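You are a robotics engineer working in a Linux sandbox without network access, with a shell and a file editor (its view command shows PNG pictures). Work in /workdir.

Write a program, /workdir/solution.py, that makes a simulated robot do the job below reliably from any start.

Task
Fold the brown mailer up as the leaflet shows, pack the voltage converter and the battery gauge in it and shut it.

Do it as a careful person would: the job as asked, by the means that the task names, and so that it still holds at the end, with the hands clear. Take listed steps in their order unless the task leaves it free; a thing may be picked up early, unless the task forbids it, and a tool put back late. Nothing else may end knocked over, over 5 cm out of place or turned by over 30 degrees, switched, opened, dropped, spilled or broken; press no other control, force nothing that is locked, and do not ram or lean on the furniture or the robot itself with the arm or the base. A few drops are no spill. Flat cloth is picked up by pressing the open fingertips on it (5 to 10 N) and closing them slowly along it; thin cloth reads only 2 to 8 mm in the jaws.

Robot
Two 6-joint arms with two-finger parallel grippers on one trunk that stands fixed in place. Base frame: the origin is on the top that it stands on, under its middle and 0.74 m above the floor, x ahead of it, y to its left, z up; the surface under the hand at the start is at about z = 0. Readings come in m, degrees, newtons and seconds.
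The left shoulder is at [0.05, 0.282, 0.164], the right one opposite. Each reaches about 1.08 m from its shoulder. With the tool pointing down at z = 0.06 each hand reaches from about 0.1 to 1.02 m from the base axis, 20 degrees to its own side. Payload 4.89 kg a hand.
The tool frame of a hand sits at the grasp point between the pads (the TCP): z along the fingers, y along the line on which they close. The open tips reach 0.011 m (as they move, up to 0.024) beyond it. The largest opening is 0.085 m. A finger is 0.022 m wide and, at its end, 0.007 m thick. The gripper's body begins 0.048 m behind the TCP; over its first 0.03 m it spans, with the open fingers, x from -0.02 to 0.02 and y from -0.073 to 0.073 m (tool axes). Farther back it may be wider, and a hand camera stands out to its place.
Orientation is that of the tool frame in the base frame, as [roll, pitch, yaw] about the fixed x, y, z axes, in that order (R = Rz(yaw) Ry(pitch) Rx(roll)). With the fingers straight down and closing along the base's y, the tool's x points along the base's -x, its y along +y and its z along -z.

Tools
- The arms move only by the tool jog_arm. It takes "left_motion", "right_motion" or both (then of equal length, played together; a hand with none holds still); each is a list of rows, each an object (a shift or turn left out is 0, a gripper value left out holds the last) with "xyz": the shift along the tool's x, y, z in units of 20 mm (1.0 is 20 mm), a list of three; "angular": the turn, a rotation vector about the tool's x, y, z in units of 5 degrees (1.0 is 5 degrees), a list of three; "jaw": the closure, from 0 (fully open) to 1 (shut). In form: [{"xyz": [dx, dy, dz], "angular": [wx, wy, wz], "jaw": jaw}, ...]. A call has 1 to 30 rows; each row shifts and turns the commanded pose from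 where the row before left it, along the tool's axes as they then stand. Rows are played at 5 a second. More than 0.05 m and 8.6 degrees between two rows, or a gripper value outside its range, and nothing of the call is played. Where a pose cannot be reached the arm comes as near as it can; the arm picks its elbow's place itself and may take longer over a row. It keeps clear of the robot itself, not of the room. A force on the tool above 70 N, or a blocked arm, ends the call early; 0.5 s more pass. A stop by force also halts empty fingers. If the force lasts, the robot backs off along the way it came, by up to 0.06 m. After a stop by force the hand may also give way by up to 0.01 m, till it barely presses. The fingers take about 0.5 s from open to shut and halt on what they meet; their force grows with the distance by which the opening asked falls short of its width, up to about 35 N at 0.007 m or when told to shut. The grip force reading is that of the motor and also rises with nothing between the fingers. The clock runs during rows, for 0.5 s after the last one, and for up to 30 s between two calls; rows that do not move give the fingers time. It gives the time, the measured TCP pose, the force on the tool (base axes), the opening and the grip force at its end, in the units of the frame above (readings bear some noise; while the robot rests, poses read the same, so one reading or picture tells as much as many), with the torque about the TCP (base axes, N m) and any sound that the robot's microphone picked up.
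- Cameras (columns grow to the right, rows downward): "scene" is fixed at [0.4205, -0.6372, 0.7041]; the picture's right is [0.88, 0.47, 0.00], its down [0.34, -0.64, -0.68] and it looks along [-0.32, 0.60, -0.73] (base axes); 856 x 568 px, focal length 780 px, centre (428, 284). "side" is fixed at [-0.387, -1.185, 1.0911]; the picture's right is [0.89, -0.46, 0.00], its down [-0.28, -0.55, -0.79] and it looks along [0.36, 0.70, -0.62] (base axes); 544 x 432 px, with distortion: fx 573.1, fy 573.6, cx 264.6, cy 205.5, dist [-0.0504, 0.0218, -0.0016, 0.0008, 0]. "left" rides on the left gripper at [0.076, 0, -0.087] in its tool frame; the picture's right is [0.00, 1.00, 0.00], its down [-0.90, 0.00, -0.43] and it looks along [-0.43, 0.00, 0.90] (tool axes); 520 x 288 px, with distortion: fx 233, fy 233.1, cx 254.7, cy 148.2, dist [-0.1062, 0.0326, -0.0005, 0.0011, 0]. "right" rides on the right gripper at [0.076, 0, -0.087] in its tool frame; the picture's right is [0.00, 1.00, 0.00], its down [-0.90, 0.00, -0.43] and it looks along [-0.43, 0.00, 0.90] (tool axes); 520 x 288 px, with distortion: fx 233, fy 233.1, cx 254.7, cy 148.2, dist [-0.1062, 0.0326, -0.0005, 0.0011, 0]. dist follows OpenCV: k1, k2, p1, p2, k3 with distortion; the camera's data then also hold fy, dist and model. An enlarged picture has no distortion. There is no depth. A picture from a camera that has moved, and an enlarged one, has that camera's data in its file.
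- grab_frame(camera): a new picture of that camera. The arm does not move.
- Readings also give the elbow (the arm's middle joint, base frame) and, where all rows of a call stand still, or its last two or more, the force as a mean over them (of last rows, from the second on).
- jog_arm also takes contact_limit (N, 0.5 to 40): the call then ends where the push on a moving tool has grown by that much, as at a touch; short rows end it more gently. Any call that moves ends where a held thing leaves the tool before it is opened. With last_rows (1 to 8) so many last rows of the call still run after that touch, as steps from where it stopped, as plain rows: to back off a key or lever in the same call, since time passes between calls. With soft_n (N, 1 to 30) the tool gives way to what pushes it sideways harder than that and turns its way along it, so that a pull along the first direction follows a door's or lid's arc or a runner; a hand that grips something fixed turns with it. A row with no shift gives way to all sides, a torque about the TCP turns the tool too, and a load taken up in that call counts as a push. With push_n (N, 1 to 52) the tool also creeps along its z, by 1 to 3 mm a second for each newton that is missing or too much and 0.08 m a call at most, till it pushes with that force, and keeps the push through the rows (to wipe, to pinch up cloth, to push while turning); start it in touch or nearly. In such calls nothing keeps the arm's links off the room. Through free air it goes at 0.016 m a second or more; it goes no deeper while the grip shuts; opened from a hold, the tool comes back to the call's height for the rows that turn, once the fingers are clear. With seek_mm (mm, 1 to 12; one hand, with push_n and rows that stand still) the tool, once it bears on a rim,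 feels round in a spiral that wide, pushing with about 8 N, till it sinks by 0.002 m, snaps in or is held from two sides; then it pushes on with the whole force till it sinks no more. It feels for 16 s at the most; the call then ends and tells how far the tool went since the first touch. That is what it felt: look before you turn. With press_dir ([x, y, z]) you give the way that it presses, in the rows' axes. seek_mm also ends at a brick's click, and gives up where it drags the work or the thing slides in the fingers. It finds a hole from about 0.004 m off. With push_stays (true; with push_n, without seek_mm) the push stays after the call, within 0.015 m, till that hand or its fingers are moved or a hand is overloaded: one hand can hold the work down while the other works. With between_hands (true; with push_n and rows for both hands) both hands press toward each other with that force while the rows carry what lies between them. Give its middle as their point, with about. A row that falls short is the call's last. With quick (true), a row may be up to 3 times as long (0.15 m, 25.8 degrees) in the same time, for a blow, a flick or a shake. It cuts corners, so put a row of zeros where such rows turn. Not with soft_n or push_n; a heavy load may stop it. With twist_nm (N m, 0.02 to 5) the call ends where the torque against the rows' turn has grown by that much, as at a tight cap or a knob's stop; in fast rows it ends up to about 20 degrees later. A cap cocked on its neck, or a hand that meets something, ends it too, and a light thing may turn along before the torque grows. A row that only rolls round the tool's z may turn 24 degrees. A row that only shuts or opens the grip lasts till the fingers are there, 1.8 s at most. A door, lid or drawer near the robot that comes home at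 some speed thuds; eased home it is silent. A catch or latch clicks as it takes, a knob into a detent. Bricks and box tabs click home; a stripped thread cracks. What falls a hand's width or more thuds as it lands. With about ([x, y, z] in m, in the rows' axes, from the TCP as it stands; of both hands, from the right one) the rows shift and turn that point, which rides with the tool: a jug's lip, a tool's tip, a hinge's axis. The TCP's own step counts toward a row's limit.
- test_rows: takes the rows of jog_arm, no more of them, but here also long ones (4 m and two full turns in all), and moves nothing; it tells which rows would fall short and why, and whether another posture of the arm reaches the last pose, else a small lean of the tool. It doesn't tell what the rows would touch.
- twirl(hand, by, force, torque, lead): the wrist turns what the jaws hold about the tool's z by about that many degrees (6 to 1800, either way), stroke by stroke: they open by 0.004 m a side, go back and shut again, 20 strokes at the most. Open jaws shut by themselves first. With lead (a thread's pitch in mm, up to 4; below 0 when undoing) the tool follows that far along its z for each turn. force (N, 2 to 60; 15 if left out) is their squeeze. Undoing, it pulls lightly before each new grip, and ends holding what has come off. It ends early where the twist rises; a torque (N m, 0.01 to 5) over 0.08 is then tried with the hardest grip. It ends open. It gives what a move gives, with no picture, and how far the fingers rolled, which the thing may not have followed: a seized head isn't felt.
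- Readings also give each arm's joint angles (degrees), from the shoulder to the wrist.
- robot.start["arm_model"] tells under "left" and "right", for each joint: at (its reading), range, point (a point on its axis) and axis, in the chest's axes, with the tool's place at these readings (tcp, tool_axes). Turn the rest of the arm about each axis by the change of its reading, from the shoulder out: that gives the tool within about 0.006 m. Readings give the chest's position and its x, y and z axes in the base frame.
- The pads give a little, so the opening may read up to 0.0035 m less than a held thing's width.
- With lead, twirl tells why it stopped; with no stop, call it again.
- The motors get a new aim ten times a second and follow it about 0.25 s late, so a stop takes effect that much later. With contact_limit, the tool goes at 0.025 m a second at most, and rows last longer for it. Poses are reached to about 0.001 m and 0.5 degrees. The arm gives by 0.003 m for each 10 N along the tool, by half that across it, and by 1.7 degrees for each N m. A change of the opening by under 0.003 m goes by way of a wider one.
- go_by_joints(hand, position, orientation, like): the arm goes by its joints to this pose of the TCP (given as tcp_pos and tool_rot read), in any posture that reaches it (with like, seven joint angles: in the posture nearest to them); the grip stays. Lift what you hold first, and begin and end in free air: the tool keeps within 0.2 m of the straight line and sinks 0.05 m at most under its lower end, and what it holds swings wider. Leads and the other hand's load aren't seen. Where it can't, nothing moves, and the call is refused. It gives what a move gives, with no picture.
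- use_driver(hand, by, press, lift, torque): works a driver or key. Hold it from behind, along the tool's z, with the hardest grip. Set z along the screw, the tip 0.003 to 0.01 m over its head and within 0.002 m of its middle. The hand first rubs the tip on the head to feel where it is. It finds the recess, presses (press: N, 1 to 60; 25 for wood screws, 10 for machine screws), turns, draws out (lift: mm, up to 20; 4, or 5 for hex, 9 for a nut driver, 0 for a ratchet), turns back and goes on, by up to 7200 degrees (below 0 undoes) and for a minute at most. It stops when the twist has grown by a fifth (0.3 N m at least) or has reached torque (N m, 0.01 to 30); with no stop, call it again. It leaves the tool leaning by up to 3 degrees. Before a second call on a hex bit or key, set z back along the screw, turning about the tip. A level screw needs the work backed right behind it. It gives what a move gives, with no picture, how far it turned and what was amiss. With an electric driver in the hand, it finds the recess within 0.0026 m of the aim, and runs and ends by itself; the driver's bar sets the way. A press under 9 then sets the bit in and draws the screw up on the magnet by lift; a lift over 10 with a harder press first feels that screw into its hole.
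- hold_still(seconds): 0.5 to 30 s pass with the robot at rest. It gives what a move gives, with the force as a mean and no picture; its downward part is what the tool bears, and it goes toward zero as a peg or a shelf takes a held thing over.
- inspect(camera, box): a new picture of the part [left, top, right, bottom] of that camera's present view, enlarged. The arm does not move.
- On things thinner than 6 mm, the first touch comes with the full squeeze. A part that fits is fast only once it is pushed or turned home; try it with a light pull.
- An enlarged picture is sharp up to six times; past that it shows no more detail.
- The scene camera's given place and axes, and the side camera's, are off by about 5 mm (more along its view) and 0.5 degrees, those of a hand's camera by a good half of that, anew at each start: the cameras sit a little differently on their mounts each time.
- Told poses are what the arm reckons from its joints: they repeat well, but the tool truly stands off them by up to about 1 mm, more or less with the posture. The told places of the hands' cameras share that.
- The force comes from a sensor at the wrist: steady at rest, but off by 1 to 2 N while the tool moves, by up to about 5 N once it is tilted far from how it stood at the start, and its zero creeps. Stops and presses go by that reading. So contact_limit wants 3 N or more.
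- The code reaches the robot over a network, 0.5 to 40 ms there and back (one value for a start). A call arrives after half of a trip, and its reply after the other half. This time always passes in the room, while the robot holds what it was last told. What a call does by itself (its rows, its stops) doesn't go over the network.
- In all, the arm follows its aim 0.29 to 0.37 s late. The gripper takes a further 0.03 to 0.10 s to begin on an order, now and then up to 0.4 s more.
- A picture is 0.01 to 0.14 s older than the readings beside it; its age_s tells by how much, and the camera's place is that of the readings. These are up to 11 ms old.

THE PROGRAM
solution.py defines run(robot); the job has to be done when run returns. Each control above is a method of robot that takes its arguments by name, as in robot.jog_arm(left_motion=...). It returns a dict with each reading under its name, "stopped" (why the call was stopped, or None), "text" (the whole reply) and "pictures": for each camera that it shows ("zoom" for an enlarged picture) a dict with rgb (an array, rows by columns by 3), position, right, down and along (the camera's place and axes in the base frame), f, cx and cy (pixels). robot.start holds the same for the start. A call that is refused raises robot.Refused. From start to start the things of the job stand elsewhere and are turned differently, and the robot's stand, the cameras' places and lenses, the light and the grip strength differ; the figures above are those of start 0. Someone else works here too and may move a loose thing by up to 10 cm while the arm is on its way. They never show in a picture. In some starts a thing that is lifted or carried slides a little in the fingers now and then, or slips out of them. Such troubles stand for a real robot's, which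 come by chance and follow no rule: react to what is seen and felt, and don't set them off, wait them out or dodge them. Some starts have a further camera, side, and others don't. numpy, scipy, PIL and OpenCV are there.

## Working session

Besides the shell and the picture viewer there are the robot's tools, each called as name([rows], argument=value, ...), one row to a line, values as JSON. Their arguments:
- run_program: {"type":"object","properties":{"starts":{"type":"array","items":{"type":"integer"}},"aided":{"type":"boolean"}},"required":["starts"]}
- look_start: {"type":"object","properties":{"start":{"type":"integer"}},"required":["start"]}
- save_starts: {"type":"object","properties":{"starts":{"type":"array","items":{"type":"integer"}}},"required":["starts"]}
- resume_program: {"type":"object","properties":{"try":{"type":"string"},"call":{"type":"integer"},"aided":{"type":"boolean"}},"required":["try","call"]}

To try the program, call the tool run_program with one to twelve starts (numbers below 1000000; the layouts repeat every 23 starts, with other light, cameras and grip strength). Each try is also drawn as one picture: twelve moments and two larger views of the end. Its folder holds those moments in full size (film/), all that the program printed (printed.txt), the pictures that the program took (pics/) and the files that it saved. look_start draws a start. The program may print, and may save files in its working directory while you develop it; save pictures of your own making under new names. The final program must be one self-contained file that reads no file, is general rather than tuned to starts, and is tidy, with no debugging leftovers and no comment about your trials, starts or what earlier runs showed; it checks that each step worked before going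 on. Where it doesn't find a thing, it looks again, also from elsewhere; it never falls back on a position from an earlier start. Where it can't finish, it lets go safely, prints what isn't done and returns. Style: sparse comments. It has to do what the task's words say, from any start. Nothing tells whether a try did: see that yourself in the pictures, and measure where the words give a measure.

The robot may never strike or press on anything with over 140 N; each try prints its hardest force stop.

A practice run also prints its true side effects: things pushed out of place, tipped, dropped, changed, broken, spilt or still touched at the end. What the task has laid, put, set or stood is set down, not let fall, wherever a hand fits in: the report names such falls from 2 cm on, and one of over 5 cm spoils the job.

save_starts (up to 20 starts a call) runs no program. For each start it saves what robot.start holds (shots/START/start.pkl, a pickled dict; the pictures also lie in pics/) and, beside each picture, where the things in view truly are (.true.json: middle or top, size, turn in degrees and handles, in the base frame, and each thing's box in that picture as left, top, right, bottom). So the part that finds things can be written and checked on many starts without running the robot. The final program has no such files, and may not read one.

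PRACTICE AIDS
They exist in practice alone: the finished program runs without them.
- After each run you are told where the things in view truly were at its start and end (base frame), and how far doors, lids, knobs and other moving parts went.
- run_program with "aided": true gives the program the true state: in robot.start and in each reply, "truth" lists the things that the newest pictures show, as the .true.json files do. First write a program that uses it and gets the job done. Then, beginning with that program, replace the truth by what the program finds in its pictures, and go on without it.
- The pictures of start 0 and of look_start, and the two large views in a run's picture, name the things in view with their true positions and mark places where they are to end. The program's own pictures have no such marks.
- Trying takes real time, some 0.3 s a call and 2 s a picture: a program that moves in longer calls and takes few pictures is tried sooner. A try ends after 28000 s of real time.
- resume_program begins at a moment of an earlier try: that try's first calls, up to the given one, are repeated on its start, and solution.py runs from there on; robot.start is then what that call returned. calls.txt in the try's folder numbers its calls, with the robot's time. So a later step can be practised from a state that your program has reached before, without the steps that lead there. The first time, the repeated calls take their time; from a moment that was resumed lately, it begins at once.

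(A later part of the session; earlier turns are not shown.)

View /workdir/v.png

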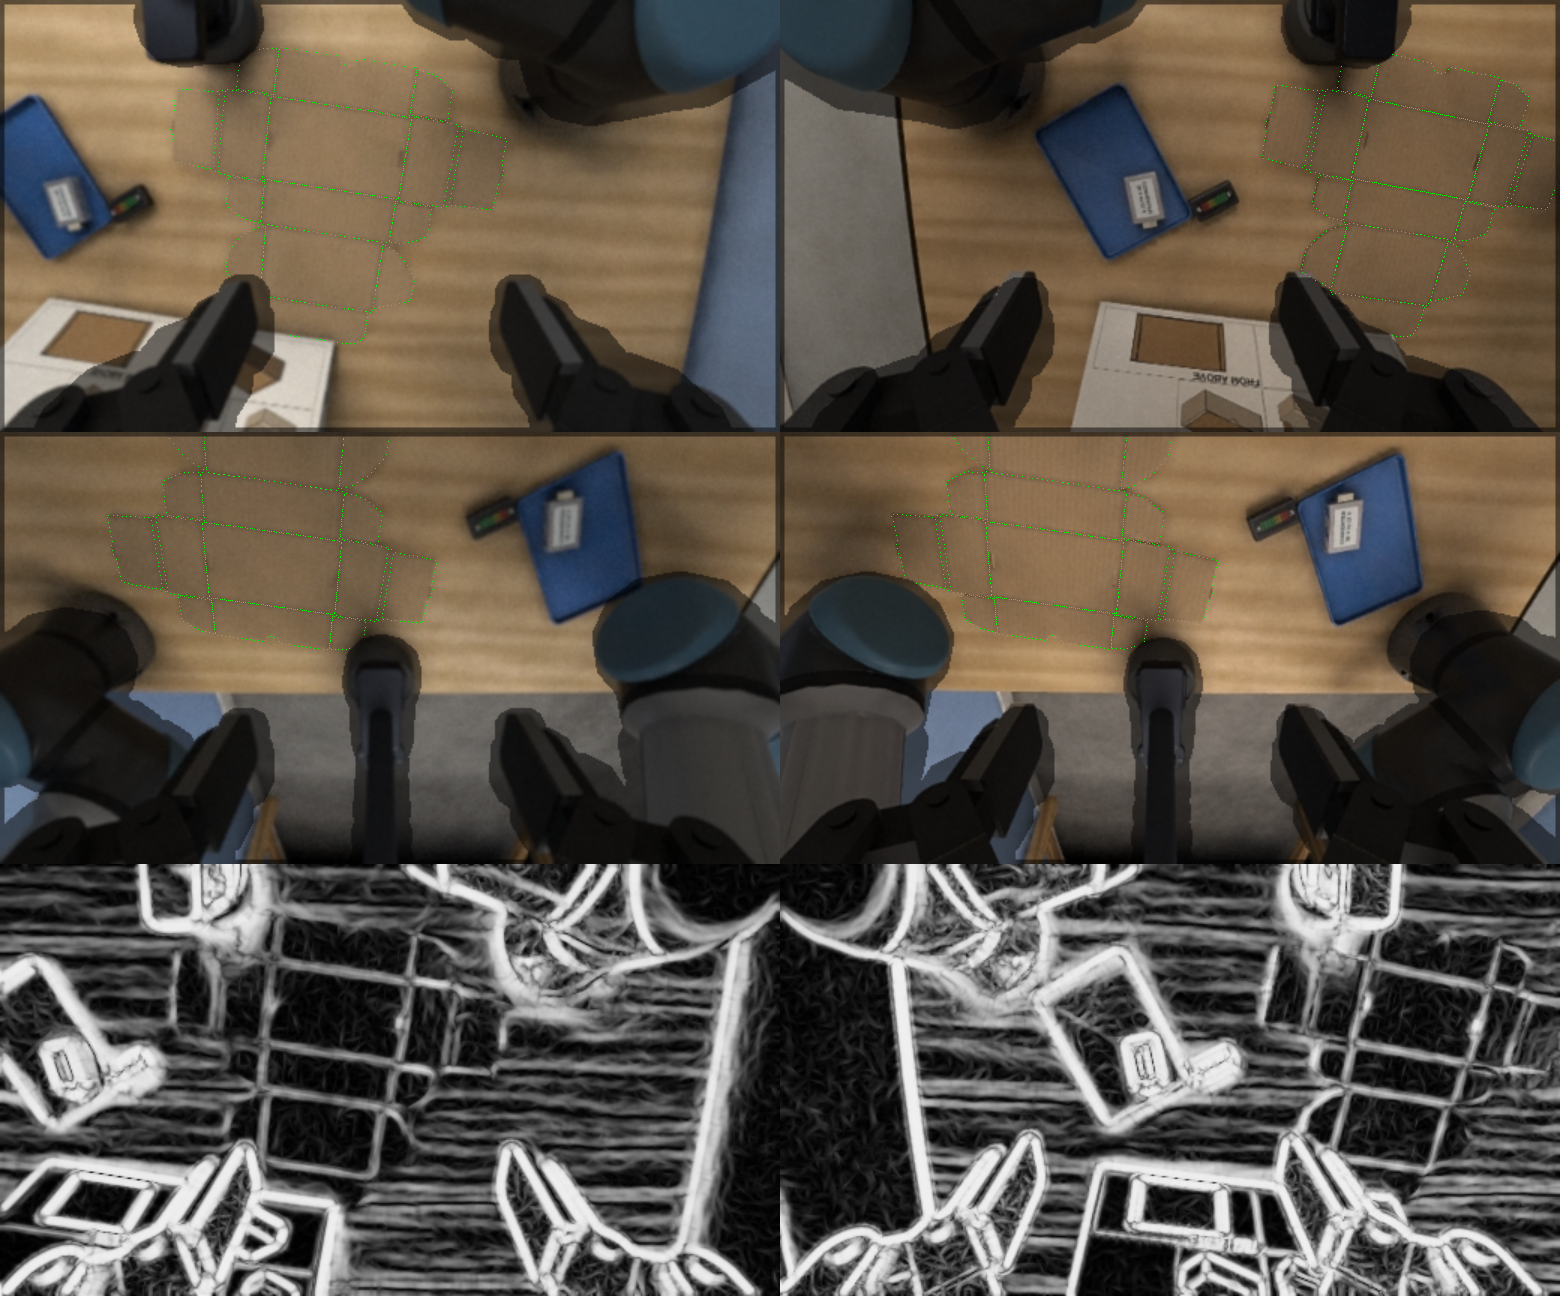

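```bash
cd /workdir; ls; cat src/10_geometry.py
```

```text
dev.py
e.py
e0.py
fake.py
lay.py
mk.sh
mont.py
old
pics
runs
shots
solution.py
src
start0
t.py
t2.py
tv.py
v.png
v2.png
"""Folds the roll-end mailer, packs the converter and the gauge in it and shuts it."""
import itertools
import re

import cv2
import numpy as np
from scipy import ndimage
from scipy.optimize import least_squares
from scipy.spatial import cKDTree
from scipy.spatial.distance import cdist
from scipy.spatial.transform import Rotation

SIDE = {'left': 1, 'right': -1}
OTHER = {'left': 'right', 'right': 'left'}


class Trouble(Exception):
    pass


def vec(*values):
    return np.array(values, float)


X, Y, Z = np.eye(3)


def unit(v):
    return v / np.linalg.norm(v)


def turn(axis, degrees):
    return cv2.Rodrigues(unit(axis) * np.radians(degrees))[0]


def cos(degrees):
    return np.cos(np.radians(degrees))


def sin(degrees):
    return np.sin(np.radians(degrees))


def wrap(degrees, period=360):
    return (degrees + period / 2) % period - period / 2


def rotvec(R):
    return Rotation.from_matrix(R).as_rotvec()


def upright(x, lean=0, toward=X):
    """Tool axes: fingers down, camera toward x, then the wrist leaned toward a direction."""
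    x = unit(vec(x[0], x[1], 0))
    return turn(np.cross(Z, toward), lean) @ np.column_stack([x, np.cross(x, Z), -Z])


def reach_of(jaw):
    """How far the fingertips stand beyond the TCP."""
    return 0.011 + 0.0132 * (1 - (1 - jaw) ** 2)


def jaw_for(opening):
    return float(np.clip(1 - opening / 0.085, 0, 1))


def pose_at(point, R, local, jaw=1.0):
    """The pose (position, axes, jaw) that brings a point of the tool to a place."""
    return point - R @ local, R, jaw


def between(a, b, step=0.04, swing=8.0, extra_roll=0):
    """Poses that lead from a to b; the roll about the tool's z may go the long way round."""
    axis = np.cross(a[1][:, 2], b[1][:, 2])
    tilt = np.degrees(np.arctan2(np.linalg.norm(axis), a[1][:, 2] @ b[1][:, 2]))
    axis = axis if tilt > 1e-6 else Z
    rest = (turn(axis, tilt) @ a[1]).T @ b[1]
    roll = np.degrees(np.arctan2(rest[1, 0], rest[0, 0]))
    roll -= np.sign(roll) * extra_roll
    n = int(max(1, np.ceil(np.linalg.norm(b[0] - a[0]) / step), np.ceil(np.hypot(tilt, roll) / swing)))
    return [(a[0] + (b[0] - a[0]) * t, turn(axis, tilt * t) @ a[1] @ turn(Z, roll * t), a[2] + (b[2] - a[2]) * t)
            for t in np.arange(1, n + 1) / n]


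def through(poses, **limits):
    return [p for a, b in zip(poses, poses[1:]) for p in between(a, b, **limits)]


def shifted(pose, shift):
    return pose[0] + shift, pose[1], pose[2]


# ---- the robot as balls (x, y, z, radius)

def chain(a, b, radius, n):
    t = np.linspace(0, 1, n)[:, None]
    return np.column_stack([a + (b - a) * t, np.full(n, radius)])


POST = np.vstack([chain(vec(0, 0, 0.015), vec(0, 0, 0.035), 0.046, 2), chain(vec(-0.06, 0, 0.09), vec(0.035, 0, 0.09), 0.034, 5),
                  chain(vec(0, 0, 0.1), vec(-0.12, 0, 0.8), 0.023, 28)])
FINGER_BALLS = 6
ELBOW_ROOM = 0.27, 0.68  # how far the arms may swing out behind and beside the stand


def hand_balls(pose):
    """The first FINGER_BALLS balls are the pads."""
    p, R, jaw = pose
    w, tip = 0.0425 * (1 - jaw), reach_of(jaw)
    finger = [(0.005, w + 0.003, tip - 0.007, 0.006), (-0.005, w + 0.003, tip - 0.007, 0.006), (0, w + 0.004, tip - 0.019, 0.011),
              (0, w + 0.008, tip - 0.034, 0.013), (0, 0.016 + 0.85 * w, tip - 0.05, 0.015), (0, 0.03 + 0.6 * w, -0.042, 0.017),
              (0, 0.045 + 0.24 * w, -0.062, 0.019), (0, 0.02, -0.068, 0.022), (0, 0.025, -0.09, 0.022)]
    balls = [(x, s * y, z, r) for x, y, z, r in finger for s in (1, -1)]
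    balls += [(-0.038, 0, -0.096, 0.02), (-0.038, 0, -0.112, 0.02), (0.082, 0, -0.098, 0.026), (0.05, 0, -0.115, 0.014)]
    balls += [(0, 0, z, 0.04) for z in (-0.125, -0.15, -0.18, -0.21, -0.242, -0.265)]
    balls = np.array(balls)
    balls[:, :3] = p + balls[:, :3] @ R.T
    return balls


def arm_posture(hand, pose):
    """The balls of the arm's upper and lower part and its last joint's angle, or None out of reach."""
    p, R = pose[:2]
    s = SIDE[hand]
    shoulder, wrist = vec(0.06, 0.42 * s, 0.164), p - 0.242 * R[:, 2]
    d = wrist - shoulder
    if np.hypot(d[0], d[1]) < 0.17:
        return None
    pan = np.arctan2(d[1], d[0]) + s * np.arcsin(0.134 / np.hypot(d[0], d[1]))
    ahead = vec(np.cos(pan), np.sin(pan), 0)
    inward = s * vec(ahead[1], -ahead[0], 0)
    link = s * np.cross(inward, R[:, 2])
    if np.linalg.norm(link) < 0.4:
        return None
    link = unit(link)
    bend = wrist - 0.1 * link
    x, z = (bend - shoulder) @ ahead, bend[2] - shoulder[2]
    span, last = np.hypot(x, z), np.degrees(np.arctan2(-s * R[:, 1] @ link, -R[:, 0] @ link))
    if not 0.17 < span < 0.79 or abs(last) > 171:
        return None
    lift = np.arctan2(x, z) - np.arccos((span ** 2 + 0.425 ** 2 - 0.392 ** 2) / (2 * 0.425 * span))
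    elbow = shoulder + 0.425 * (np.sin(lift) * ahead + np.cos(lift) * Z)
    upper = [chain(shoulder - 0.08 * Z, shoulder + 0.02 * Z, 0.065, 3), chain(shoulder + 0.06 * inward, shoulder + 0.158 * inward, 0.06, 3),
             chain(shoulder + 0.138 * inward, elbow + 0.138 * inward, 0.052, 9), chain(elbow + 0.15 * inward, elbow + 0.02 * inward, 0.057, 4)]
    lower = [chain(elbow + 0.007 * inward, bend - 0.127 * inward, 0.041, 10), chain(bend - 0.147 * inward, bend, 0.042, 5),
             chain(bend - 0.02 * link, wrist, 0.042, 4)]
    return np.vstack(upper), np.vstack(lower), last


def all_balls(hand, pose):
    arm = arm_posture(hand, pose)
    return np.vstack([hand_balls(pose), *(arm[:2] if arm else ())])


def gap(a, b):
    if not len(b):
        return 1.0
    return (cdist(a[:, :3], b[:, :3]) - a[:, 3:] - b[:, 3]).min()


def clearance(hand, path, hard, soft=(), bodies=(), enough=-1.0):
    """The least room along a path. The pads may touch what is soft; bodies are the other arm's."""
    least, before = 1.0, None
    for pose in path:
        arm = arm_posture(hand, pose)
        if arm is None or (before is not None and abs(arm[2] - before) > 90):
            return -1.0
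        before = arm[2]
        own = hand_balls(pose)
        moving = np.vstack([own, arm[1]])
        whole = np.vstack([moving, arm[0]])
        x, y, z, radius = whole[FINGER_BALLS:].T
        least = min(least, gap(own, arm[0]), gap(whole, POST), gap(moving, hard), gap(moving[FINGER_BALLS:], soft),
                    gap(whole, bodies) - 0.005, (z - radius).min() + 0.005,
                    (x - radius).min() + ELBOW_ROOM[0], ELBOW_ROOM[1] - (abs(y) + radius).max())
        if least < enough:
            break
    return least


# ---- the mailer: u along its length, v toward the lid, from the middle of its floor

CARD = 0.003
HINGE_V, HINGE_U, EAR_U = 0.0515, 0.088, 0.085


def mirrored(half):
    return half + [(-u, v) for u, v in half[::-1]]


def make_panels():
    """name: (parent, distance of the hinge from the middle, outward direction, outline in the flat blank)."""
    notch = [(0.011 * cos(a), -0.111 + 0.011 * sin(a)) for a in (0, 30, 60)]
    corner = [(0.0524 + 0.02 * cos(a), 0.243 + 0.02 * sin(a)) for a in (0, 30, 60, 90)]
    panels = {'floor': (None, 0, X, mirrored([(0.088, -0.0515), (0.088, 0.0515)])),
              'front': ('floor', HINGE_V, -Y, mirrored(notch[::-1] + [(0.085, -0.111), (0.085, -0.0515)])),
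              'back': ('floor', HINGE_V, Y, mirrored([(0.085, 0.0515), (0.085, 0.11)])),
              'lid': ('back', 0.11, Y, mirrored([(0.0778, 0.11), (0.0778, 0.21)])),
              'flap': ('lid', 0.21, Y, mirrored([(0.0724, 0.21)] + corner))}
    ear = [(0.085, 0.0545), (0.1327, 0.0545), (0.1327, 0.0935), (0.1074, 0.107), (0.085, 0.109)]
    wing = [(0.0778, 0.113), (0.0837, 0.114), (0.096, 0.12), (0.1117, 0.1335), (0.1268, 0.154), (0.1268, 0.1864), (0.0778, 0.204)]
    inner = [(0.154, 0.0486), (0.2117, 0.0455), (0.2117, 0.009), (0.2144, 0.009)]
    for s in (1, -1):
        ends = {'outer': ('floor', HINGE_U, [(0.088, -0.0529), (0.147, -0.0529), (0.147, 0.0529), (0.088, 0.0529)]),
                'top': (('outer', s), 0.147, [(0.147, -0.0529), (0.154, -0.0486), (0.154, 0.0486), (0.147, 0.0529)]),
                'inner': (('top', s), 0.154, [(u, -v) for u, v in inner] + inner[::-1]),
                'front ear': ('front', EAR_U, [(u, -v) for u, v in ear[::-1]]),
                'back ear': ('back', EAR_U, ear), 'wing': ('lid', 0.077, wing)}
        for name, (parent, hinge, outline) in ends.items():
            panels[name, s] = (parent, hinge, s * X, [(s * u, v) for u, v in outline[::s]])
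    return {name: (*rest, np.array([(u, v, CARD / 2) for u, v in outline])) for name, (*rest, outline) in panels.items()}


PANELS = make_panels()


def spread(outline, step):
    """Points on and within an outline."""
    rim = [a + (b - a) * t for a, b in zip(outline, np.roll(outline, -1, 0))
           for t in np.arange(0, 1, step / max(step, np.linalg.norm(b - a)))]
    low, high = outline.min(0), outline.max(0)
    grid = [vec(u, v, low[2]) for u in np.arange(low[0] + step, high[0], step) for v in np.arange(low[1] + step, high[1], step)]
    return np.array(rim + [p for p in grid if cv2.pointPolygonTest(outline[:, :2].astype('f4'), (p[0], p[1]), False) > 0])


PANEL_POINTS = {name: spread(panel[3], 0.012) for name, panel in PANELS.items()}


class Mailer:
    """Where the mailer lies and how far each crease is folded (degrees)."""

    def __init__(self, x, y, yaw, folds=None):
        self.centre, self.yaw, self.R = vec(x, y, 0), yaw, turn(Z, yaw)
        self.folds = dict(folds or {})
        self.u, self.v = self.R[:, 0], self.R[:, 1]

    def at(self, u, v, z):
        return self.centre + self.R @ vec(u, v, z)

    def local(self, point):
        return (point - self.centre) @ self.R

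    def moved(self, x, y, yaw):
        return Mailer(x, y, yaw, self.folds)

    def folded(self, folds):
        return Mailer(*self.centre[:2], self.yaw, {**self.folds, **folds})

    def frames(self):
        """For each panel, the turn and shift that take it from the flat blank to its place."""
        frames = {None: (self.R, self.centre)}
        for name, (parent, hinge, out, _) in PANELS.items():
            R, t = frames[parent]
            fold, pivot = turn(np.cross(out, Z), self.folds.get(name, 0)), hinge * out + CARD / 2 * Z
            frames[name] = R @ fold, t + R @ (pivot - fold @ pivot)
        return frames

    def balls(self, without=()):
        frames = self.frames()
        points = np.vstack([p @ frames[n][0].T + frames[n][1] for n, p in PANEL_POINTS.items() if n not in without])
        return np.column_stack([points, np.full(len(points), CARD / 2)])
```

```bash
cd /workdir; cat src/20_rig.py; cat src/30_vision.py
```

```text
# ---- the arms

def around_shoulder(hand, path, bulge):
    """Bends a straight path into an arc about the arm's first axis."""
    axis = vec(0.06, 0.42 * SIDE[hand], 0)
    t = np.linspace(0, 1, len(path))
    (x0, y0, _), (x1, y1, _) = path[0][0] - axis, path[-1][0] - axis
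    radius = np.interp(t, (0, 1), np.hypot((x0, x1), (y0, y1))) + bulge * np.sin(np.pi * t)
    angle = np.interp(t, (0, 1), np.arctan2((y0, y1), (x0, x1)))
    return [(axis + vec(r * np.cos(a), r * np.sin(a), p[2]), R, jaw) for r, a, (p, R, jaw) in zip(radius, angle, path)]


class Rig:
    """Keeps the commanded poses and turns paths of poses into rows."""

    def __init__(self, robot):
        self.robot, self.reading = robot, robot.start
        self.aim = {h: (*self.measured(h), jaw_for(robot.start[h + '_opening'])) for h in SIDE}

    def measured(self, hand):
        return vec(*self.reading[hand + '_tcp_pos']), Rotation.from_euler('xyz', self.reading[hand + '_tool_rot'], True).as_matrix()

    def force(self, hand):
        return vec(*self.reading[hand + '_force'])

    def opening(self, hand):
        return self.reading[hand + '_opening']

    def rows(self, hand, path):
        rows, (p, R, _) = [], self.aim[hand]
        for q, S, jaw in path:
            rows.append({'xyz': (R.T @ (q - p) / 0.02).tolist(), 'angular': (np.degrees(rotvec(R.T @ S)) / 5).tolist(),
                         'jaw': float(np.clip(jaw, 0, 1))})
            p, R = q, S
        return rows

    def play(self, paths, carrying=False, **options):
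        """Plays a path for one hand or both; False if that was stopped on the way."""
        count = max(map(len, paths.values()))
        paths = {h: list(path) + [path[-1]] * (count - len(path)) for h, path in paths.items()}
        first = 0
        while first < count:
            part = {h: path[first:first + 30] for h, path in paths.items()}
            self.reading = self.robot.jog_arm(**{h + '_motion': self.rows(h, path) for h, path in part.items()}, **options)
            self.aim.update({h: path[-1] for h, path in part.items()})
            stop = self.reading['stopped']
            if not stop:
                first += 30
                continue
            row = re.search(r'row (\d+)', stop)
            done = min(count - 1, first + (int(row[1]) - 1 if row else 0))
            self.aim = {h: (*self.measured(h), paths[h][done][2] if h in paths else self.aim[h][2]) for h in SIDE}
            if carrying or 'left the tool' not in stop:
                return False
            # Card that was only brushed by both pads counts as let go, too.
            first = done + 1
            rest = {h: through([self.aim[h], path[min(first, count - 1)]], step=0.01) + path[first + 1:] for h, path in paths.items()}
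            return self.play(rest, **options)
        return True

    def go(self, hand, *poses, step=0.04, swing=8.0, **options):
        return self.play({hand: through([self.aim[hand], *poses], step=step, swing=swing)}, **options)

    def move(self, hand, *poses, **options):
        if not self.go(hand, *poses, **options):
            raise Trouble(f"the {hand} hand was stopped: {self.reading['stopped']}")

    def grip(self, hand, jaw, rows=2):
        self.play({hand: [(*self.aim[hand][:2], jaw)] * rows})

    def touch(self, hand, shift, force=4.0, step=0.002):
        """Moves till the tool meets something; True if it did."""
        return not self.go(hand, shifted(self.aim[hand], shift), step=step, contact_limit=force)

    def press(self, hand, force):
        """Bears down with this force till the hand is next moved."""
        pose = self.aim[hand]
        self.play({hand: [pose] * 6}, push_n=force, push_stays=True, press_dir=(pose[1].T @ -Z).tolist())
        self.resync(hand)

    def wait(self, seconds):
        self.reading = self.robot.hold_still(seconds=seconds)

    def route(self, hand, goal, hard):
        """The lowest path to the goal that keeps clear of everything, or None."""
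        start, bodies = self.aim[hand], all_balls(OTHER[hand], self.aim[OTHER[hand]])
        ends = [clearance(hand, [pose], hard, bodies=bodies) - 0.0015 for pose in (start, goal)]
        for margin in (0.02, 0.01, 0.003):
            for height, along_tool in [(0, False)] + [(h, a) for h in (0.06, 0.11, 0.16, 0.22, 0.28) for a in (False, True)]:
                a, b = [shifted(p, max(0, height - p[0][2]) * (p[1][:, 2] / min(-0.7, p[1][2, 2]) if along_tool else Z)) for p in (start, goal)]
                a, b = (*a[:2], start[2]), (*b[:2], goal[2])
                for bulge, extra in itertools.product((None, 0, -0.05, 0.08), (0, 360)):
                    middle = [a] + between(a, b, 0.03, 7, extra)
                    middle = middle if bulge is None else around_shoulder(hand, middle, bulge)
                    legs = (middle, margin), ([start, a], min(margin, ends[0])), ([b, goal], max(0.001, min(margin, ends[1])))
                    if all(clearance(hand, through(leg, step=0.012, swing=4), hard, bodies=bodies, enough=need) >= need for leg, need in legs):
                        return through([start] + middle + [goal], step=0.04)
        return None

    def travel(self, hand, goal, hard):
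        path = self.route(hand, goal, hard)
        if path is None:
            raise Trouble(f'the {hand} hand finds no free way')
        if not self.play({hand: path + [goal]}):
            raise Trouble(f"the {hand} hand was stopped on its way: {self.reading['stopped']}")
        self.resync(hand)
        if np.linalg.norm(self.aim[hand][0] - goal[0]) > 0.0015:
            print('   travel', hand, 'err', ((self.aim[hand][0] - goal[0]) * 1000).round(1), self.force(hand))

    def resync(self, hand):
        """In free air the hand stands where it is aimed."""
        self.aim[hand] = (*self.measured(hand), self.aim[hand][2])


# ---- pictures

BINS = 16
CAMERA, SIGHT = vec(0.076, 0, -0.087), vec(-sin(15), 0, cos(15))


def viewpoint(target, distance, x, tilt):
    """The pose from which the hand's camera sees a target above its fingers, looking away from x."""
    return pose_at(target, upright(x, 15 - tilt, -x), CAMERA + distance * SIGHT, 0.0)


def line_strength(grey, width=1.3):
    """For BINS directions, how much each pixel looks like an edge or a dark line across that direction (0 to 1)."""
    y, x = np.mgrid[-8:9, -8:9]
    planes = []
    for angle in np.arange(BINS) * 180 / BINS:
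        across, along = (x * cos(angle) + y * sin(angle)) / width, (y * cos(angle) - x * sin(angle)) / 3.0
        bell = np.exp(-(across ** 2 + along ** 2) / 2)
        step, dip = across * bell, (across ** 2 - 1) * bell
        step, dip = [cv2.filter2D(grey, -1, (k - bell * k.sum() / bell.sum()) / abs(k).sum()) for k in (step, dip)]
        planes.append(0.6 * step ** 2 + 1.5 * np.maximum(dip, 0) ** 2)
    return np.array(planes)


def squash(energy, valid):
    grain = np.median(energy.mean(0)[valid]) if valid.any() else 1.0
    return energy / (energy + 2 * np.roll(energy, BINS // 2, 0) + 0.25 * energy.max(0) + 8 * grain + 1e-6)


class View:
    """A picture with its camera; mount corrects the told place (turn and shift in the camera's axes)."""

    def __init__(self, name, picture, robot_balls, mounts):
        self.name, self.picture, self.mounts, self.rgb = name, picture, mounts, picture['rgb']
        self.told = np.column_stack([picture[k] for k in ('right', 'down', 'along')])
        self.free = np.ones(self.rgb.shape[:2], np.uint8)
        rim = np.array([(cos(a), sin(a), 0) for a in range(0, 360, 30)])
        for ball in robot_balls:
            ray = ball[:3] - self.place()[0]
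            if ray @ self.told[:, 2] > 1.2 * ball[3] and np.linalg.norm(ray) > ball[3] + 0.012:
                disc = rim @ np.linalg.svd(ray[None])[2][[1, 2, 0]]
                cv2.fillConvexPoly(self.free, np.clip(self.project(ball[:3] + 1.1 * ball[3] * disc), -4000, 4000).astype(np.int32), 0)
        self.free = cv2.erode(self.free, np.ones((7, 7)), borderValue=0) > 0
        self.grey = np.log(self.rgb.mean(2, dtype='f4') + 12)
        self.energy = line_strength(self.grey)
        self.lines = squash(self.energy, self.free)

    def place(self, mount=None):
        mount = self.mounts[self.name] if mount is None else mount
        return self.picture['position'] + self.told @ mount[3:], self.told @ cv2.Rodrigues(mount[:3])[0]

    def project(self, points, mount=None):
        position, axes = self.place(mount)
        local, c = (points - position) @ axes, self.picture
        x, y = np.moveaxis(local[..., :2] / np.maximum(local[..., 2:], 1e-3), -1, 0)
        k1, k2, p1, p2, k3 = c.get('dist', np.zeros(5))
        r = np.minimum(x * x + y * y, 2.5)
        radial = 1 + r * (k1 + r * (k2 + r * k3))
        x, y = x * radial + 2 * p1 * x * y + p2 * (r + 2 * x * x), y * radial + 2 * p2 * x * y + p1 * (r + 2 * y * y)
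        return np.stack([x * c['f'] + c['cx'], y * c.get('fy', c['f']) + c['cy']], -1)

    def at(self, image, points):
        """The image's values where points appear, and whether they are in free view."""
        size = vec(*self.free.shape[::-1])
        column, row = np.moveaxis(np.rint(np.clip(self.project(points), 0, size - 1)).astype(int), -1, 0)
        return image[row, column], self.free[row, column]

    def flattened(self, image, grid):
        pixels = np.clip(self.project(grid), -10, 4000).astype('f4')
        return cv2.remap(image, pixels, None, cv2.INTER_LINEAR, borderMode=cv2.BORDER_REPLICATE), self.at(image, grid)[1]

    def across(self, points, tangents):
        """Pixels, unit normals and direction bins of line pieces."""
        pixels = self.project(points)
        along = self.project(points + 0.001 * tangents) - pixels
        angle = np.arctan2(along[:, 0], -along[:, 1])
        return pixels, np.column_stack([np.cos(angle), np.sin(angle)]), np.rint(angle / np.pi * BINS).astype(int) % BINS

    def sample(self, planes, pixels, bins):
        bins = np.broadcast_to(bins, pixels.shape[:-1])
        return ndimage.map_coordinates(planes, [bins, pixels[..., 1], pixels[..., 0]], order=1)


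def plane(xs, ys, z):
    return np.stack([*np.meshgrid(xs, ys, indexing='ij'), np.full((len(xs), len(ys)), z)], -1)


# ---- finding the mailer by its edges and creases

def make_edges():
    points, tangents, owners = [], [], []
    for name, (*_, outline) in PANELS.items():
        for a, b in zip(outline, np.roll(outline, -1, 0)):
            n = int(round(np.linalg.norm(b - a) / 0.006))
            for t in (np.arange(n) + 0.5) / max(n, 1):
                points.append(a + (b - a) * t), tangents.append(unit(b - a)), owners.append(list(PANELS).index(name))
    return np.array(points), np.array(tangents), np.array(owners)


def make_chart():
    """The panels' numbers on a millimetre grid over the flat blank."""
    chart = np.full((600, 600), 255, np.uint8)
    for number, (*_, outline) in enumerate(PANELS.values()):
        cv2.fillPoly(chart, [np.rint(outline[:, 1::-1] * 1000 + 300).astype(np.int32)], number)
    return chart


EDGE_POINTS, EDGE_TANGENTS, EDGE_OWNERS = make_edges()
CHART = make_chart()
CHANCE = 0.2  # the line strength that speaks neither for nor against an edge


def edges_of(mailer):
    frames = mailer.frames()
    R, shift = [np.array([frames[name][k] for name in PANELS])[EDGE_OWNERS] for k in (0, 1)]
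    points = np.einsum('nij,nj->ni', R, EDGE_POINTS) + shift
    # What lies on the table shows its upper face.
    points[:, 2] = np.maximum(points[:, 2], CARD)
    return points, np.einsum('nij,nj->ni', R, EDGE_TANGENTS)


def in_sight(view, mailer, points):
    eye, frames, seen = view.place()[0], mailer.frames(), view.at(view.free, points)[1]
    for number, name in enumerate(PANELS):
        R, shift = frames[name]
        start, ends = (eye - shift) @ R - CARD / 2 * Z, (points - shift) @ R - CARD / 2 * Z
        behind = (ends[:, 2] * np.sign(start[2]) < -0.002)
        hits = start + (ends[behind] - start) * (start[2] / (start[2] - ends[behind, 2:]))
        seen[behind] &= CHART[tuple(np.clip(hits[:, :2] * 1000 + 300.5, 0, 599).astype(int).T)] != number
    return seen


def evidence(views, mailer):
    """For each edge point, how much the views speak for it, and in how many it is in sight."""
    points, tangents = edges_of(mailer)
    total, count = np.zeros(len(points)), np.zeros(len(points))
    for view in views:
        seen = in_sight(view, mailer, points)
        pixels, _, bins = view.across(points[seen], tangents[seen])
        total[seen] += view.sample(view.lines, pixels, bins) - CHANCE
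        count += seen
    return total, count


def rough_places(views, mailer, reach, yaws, keep=6, step=0.003):
    """The likeliest places within reach, judged by the edges on the table and at the height of the rim."""
    span = int(np.ceil(0.3 / step))
    xs, ys = [c + step * np.arange(-int(r / step) - span, int(r / step) + span + 1) for c, r in zip(mailer.centre, reach)]
    points, tangents = edges_of(mailer)
    seen = np.any([in_sight(view, mailer, points) for view in views], 0) if mailer.folds else np.ones(len(points), bool)
    layers = []
    for z in (CARD, 0.06):
        level = seen & (abs(points[:, 2] - z) < 0.005) & (abs(tangents[:, 2]) < 0.3)
        if level.any():
            flat = [view.flattened(view.grey, plane(xs, ys, z)) for view in views]
            votes = sum((squash(line_strength(grey, 1.1), free) - CHANCE) * free for grey, free in flat)
            votes /= np.sqrt(np.maximum(1, sum(free for _, free in flat)))
            layers.append((points[level] - mailer.centre, tangents[level], votes.astype('f4')))
    found, size = [], (len(xs) - 2 * span, len(ys) - 2 * span)
    for yaw in yaws:
        score, R = np.zeros(size, 'f4'), turn(Z, yaw)
        for offsets, directions, votes in layers:
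            cells, directions = np.rint(offsets @ R.T / step).astype(int) + span, directions @ R.T
            bins = np.rint(np.arctan2(directions[:, 1], -directions[:, 0]) / np.pi * BINS).astype(int) % BINS
            for (i, j, _), k in zip(cells, bins):
                score += votes[k, i:i + size[0], j:j + size[1]]
        i, j = np.unravel_index(score.argmax(), size)
        found.append((score[i, j], mailer.moved(xs[i + span], ys[j + span], mailer.yaw + yaw)))
    return [place for _, place in sorted(found, key=lambda f: -f[0])[:keep]]


def refine(views, mailer, free=(), calibrate=(), windows=(4, 3, 2)):
    """Fits the mailer's place, the named folds and the named cameras' mounts to the nearest lines."""
    mounts = views[0].mounts

    def unpack(values):
        moved = mailer.moved(*(mailer.centre[:2] + values[:2] / 1000), mailer.yaw + values[2])
        moved.folds.update({name: mailer.folds.get(name, 0) + change for name, change in zip(free, values[3:])})
        own = values[3 + len(free):].reshape(-1, 6) / 1000
        return moved, {**mounts, **dict(zip(calibrate, own))}

    values = np.concatenate([np.zeros(3 + len(free)), *(mounts[name] * 1000 for name in calibrate)])
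    doubt = np.concatenate([(20, 20, 10), np.full(len(free), 15), *([6, 6, 6, 3, 3, 3] for _ in calibrate)])
    for window in windows:
        now, fitted = unpack(values)
        mounts.update(fitted)
        points, tangents = edges_of(now)
        matches, steps = [], np.arange(-window, window + 0.1, 0.25)
        for view in views:
            seen = np.flatnonzero(in_sight(view, now, points))
            pixels, normals, bins = view.across(points[seen], tangents[seen])
            track = pixels[:, None] + steps[:, None] * normals[:, None]
            best = (view.sample(view.energy, track, bins[:, None]) * np.exp(-0.5 * (steps / window) ** 2)).argmax(1)
            targets = track[np.arange(len(seen)), best]
            weights = np.maximum(0, view.sample(view.lines, targets, bins) - CHANCE / 2) * (abs(steps[best]) < window)
            matches.append((view, seen, targets, normals, np.sqrt(weights)))

        def misfit(trial):
            moved, tried = unpack(trial)
            ends = edges_of(moved)[0]
            errors = [w * ((view.project(ends[seen], tried[view.name]) - targets) * normals).sum(1) for view, seen, targets, normals, w in matches]
            return np.concatenate([e / np.sqrt(1 + abs(e) / 0.5) for e in errors] + [trial / doubt])

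        values = least_squares(misfit, values, max_nfev=6, diff_step=None, x_scale=doubt).x
    mailer, fitted = unpack(values)
    mounts.update(fitted)
    return mailer
```

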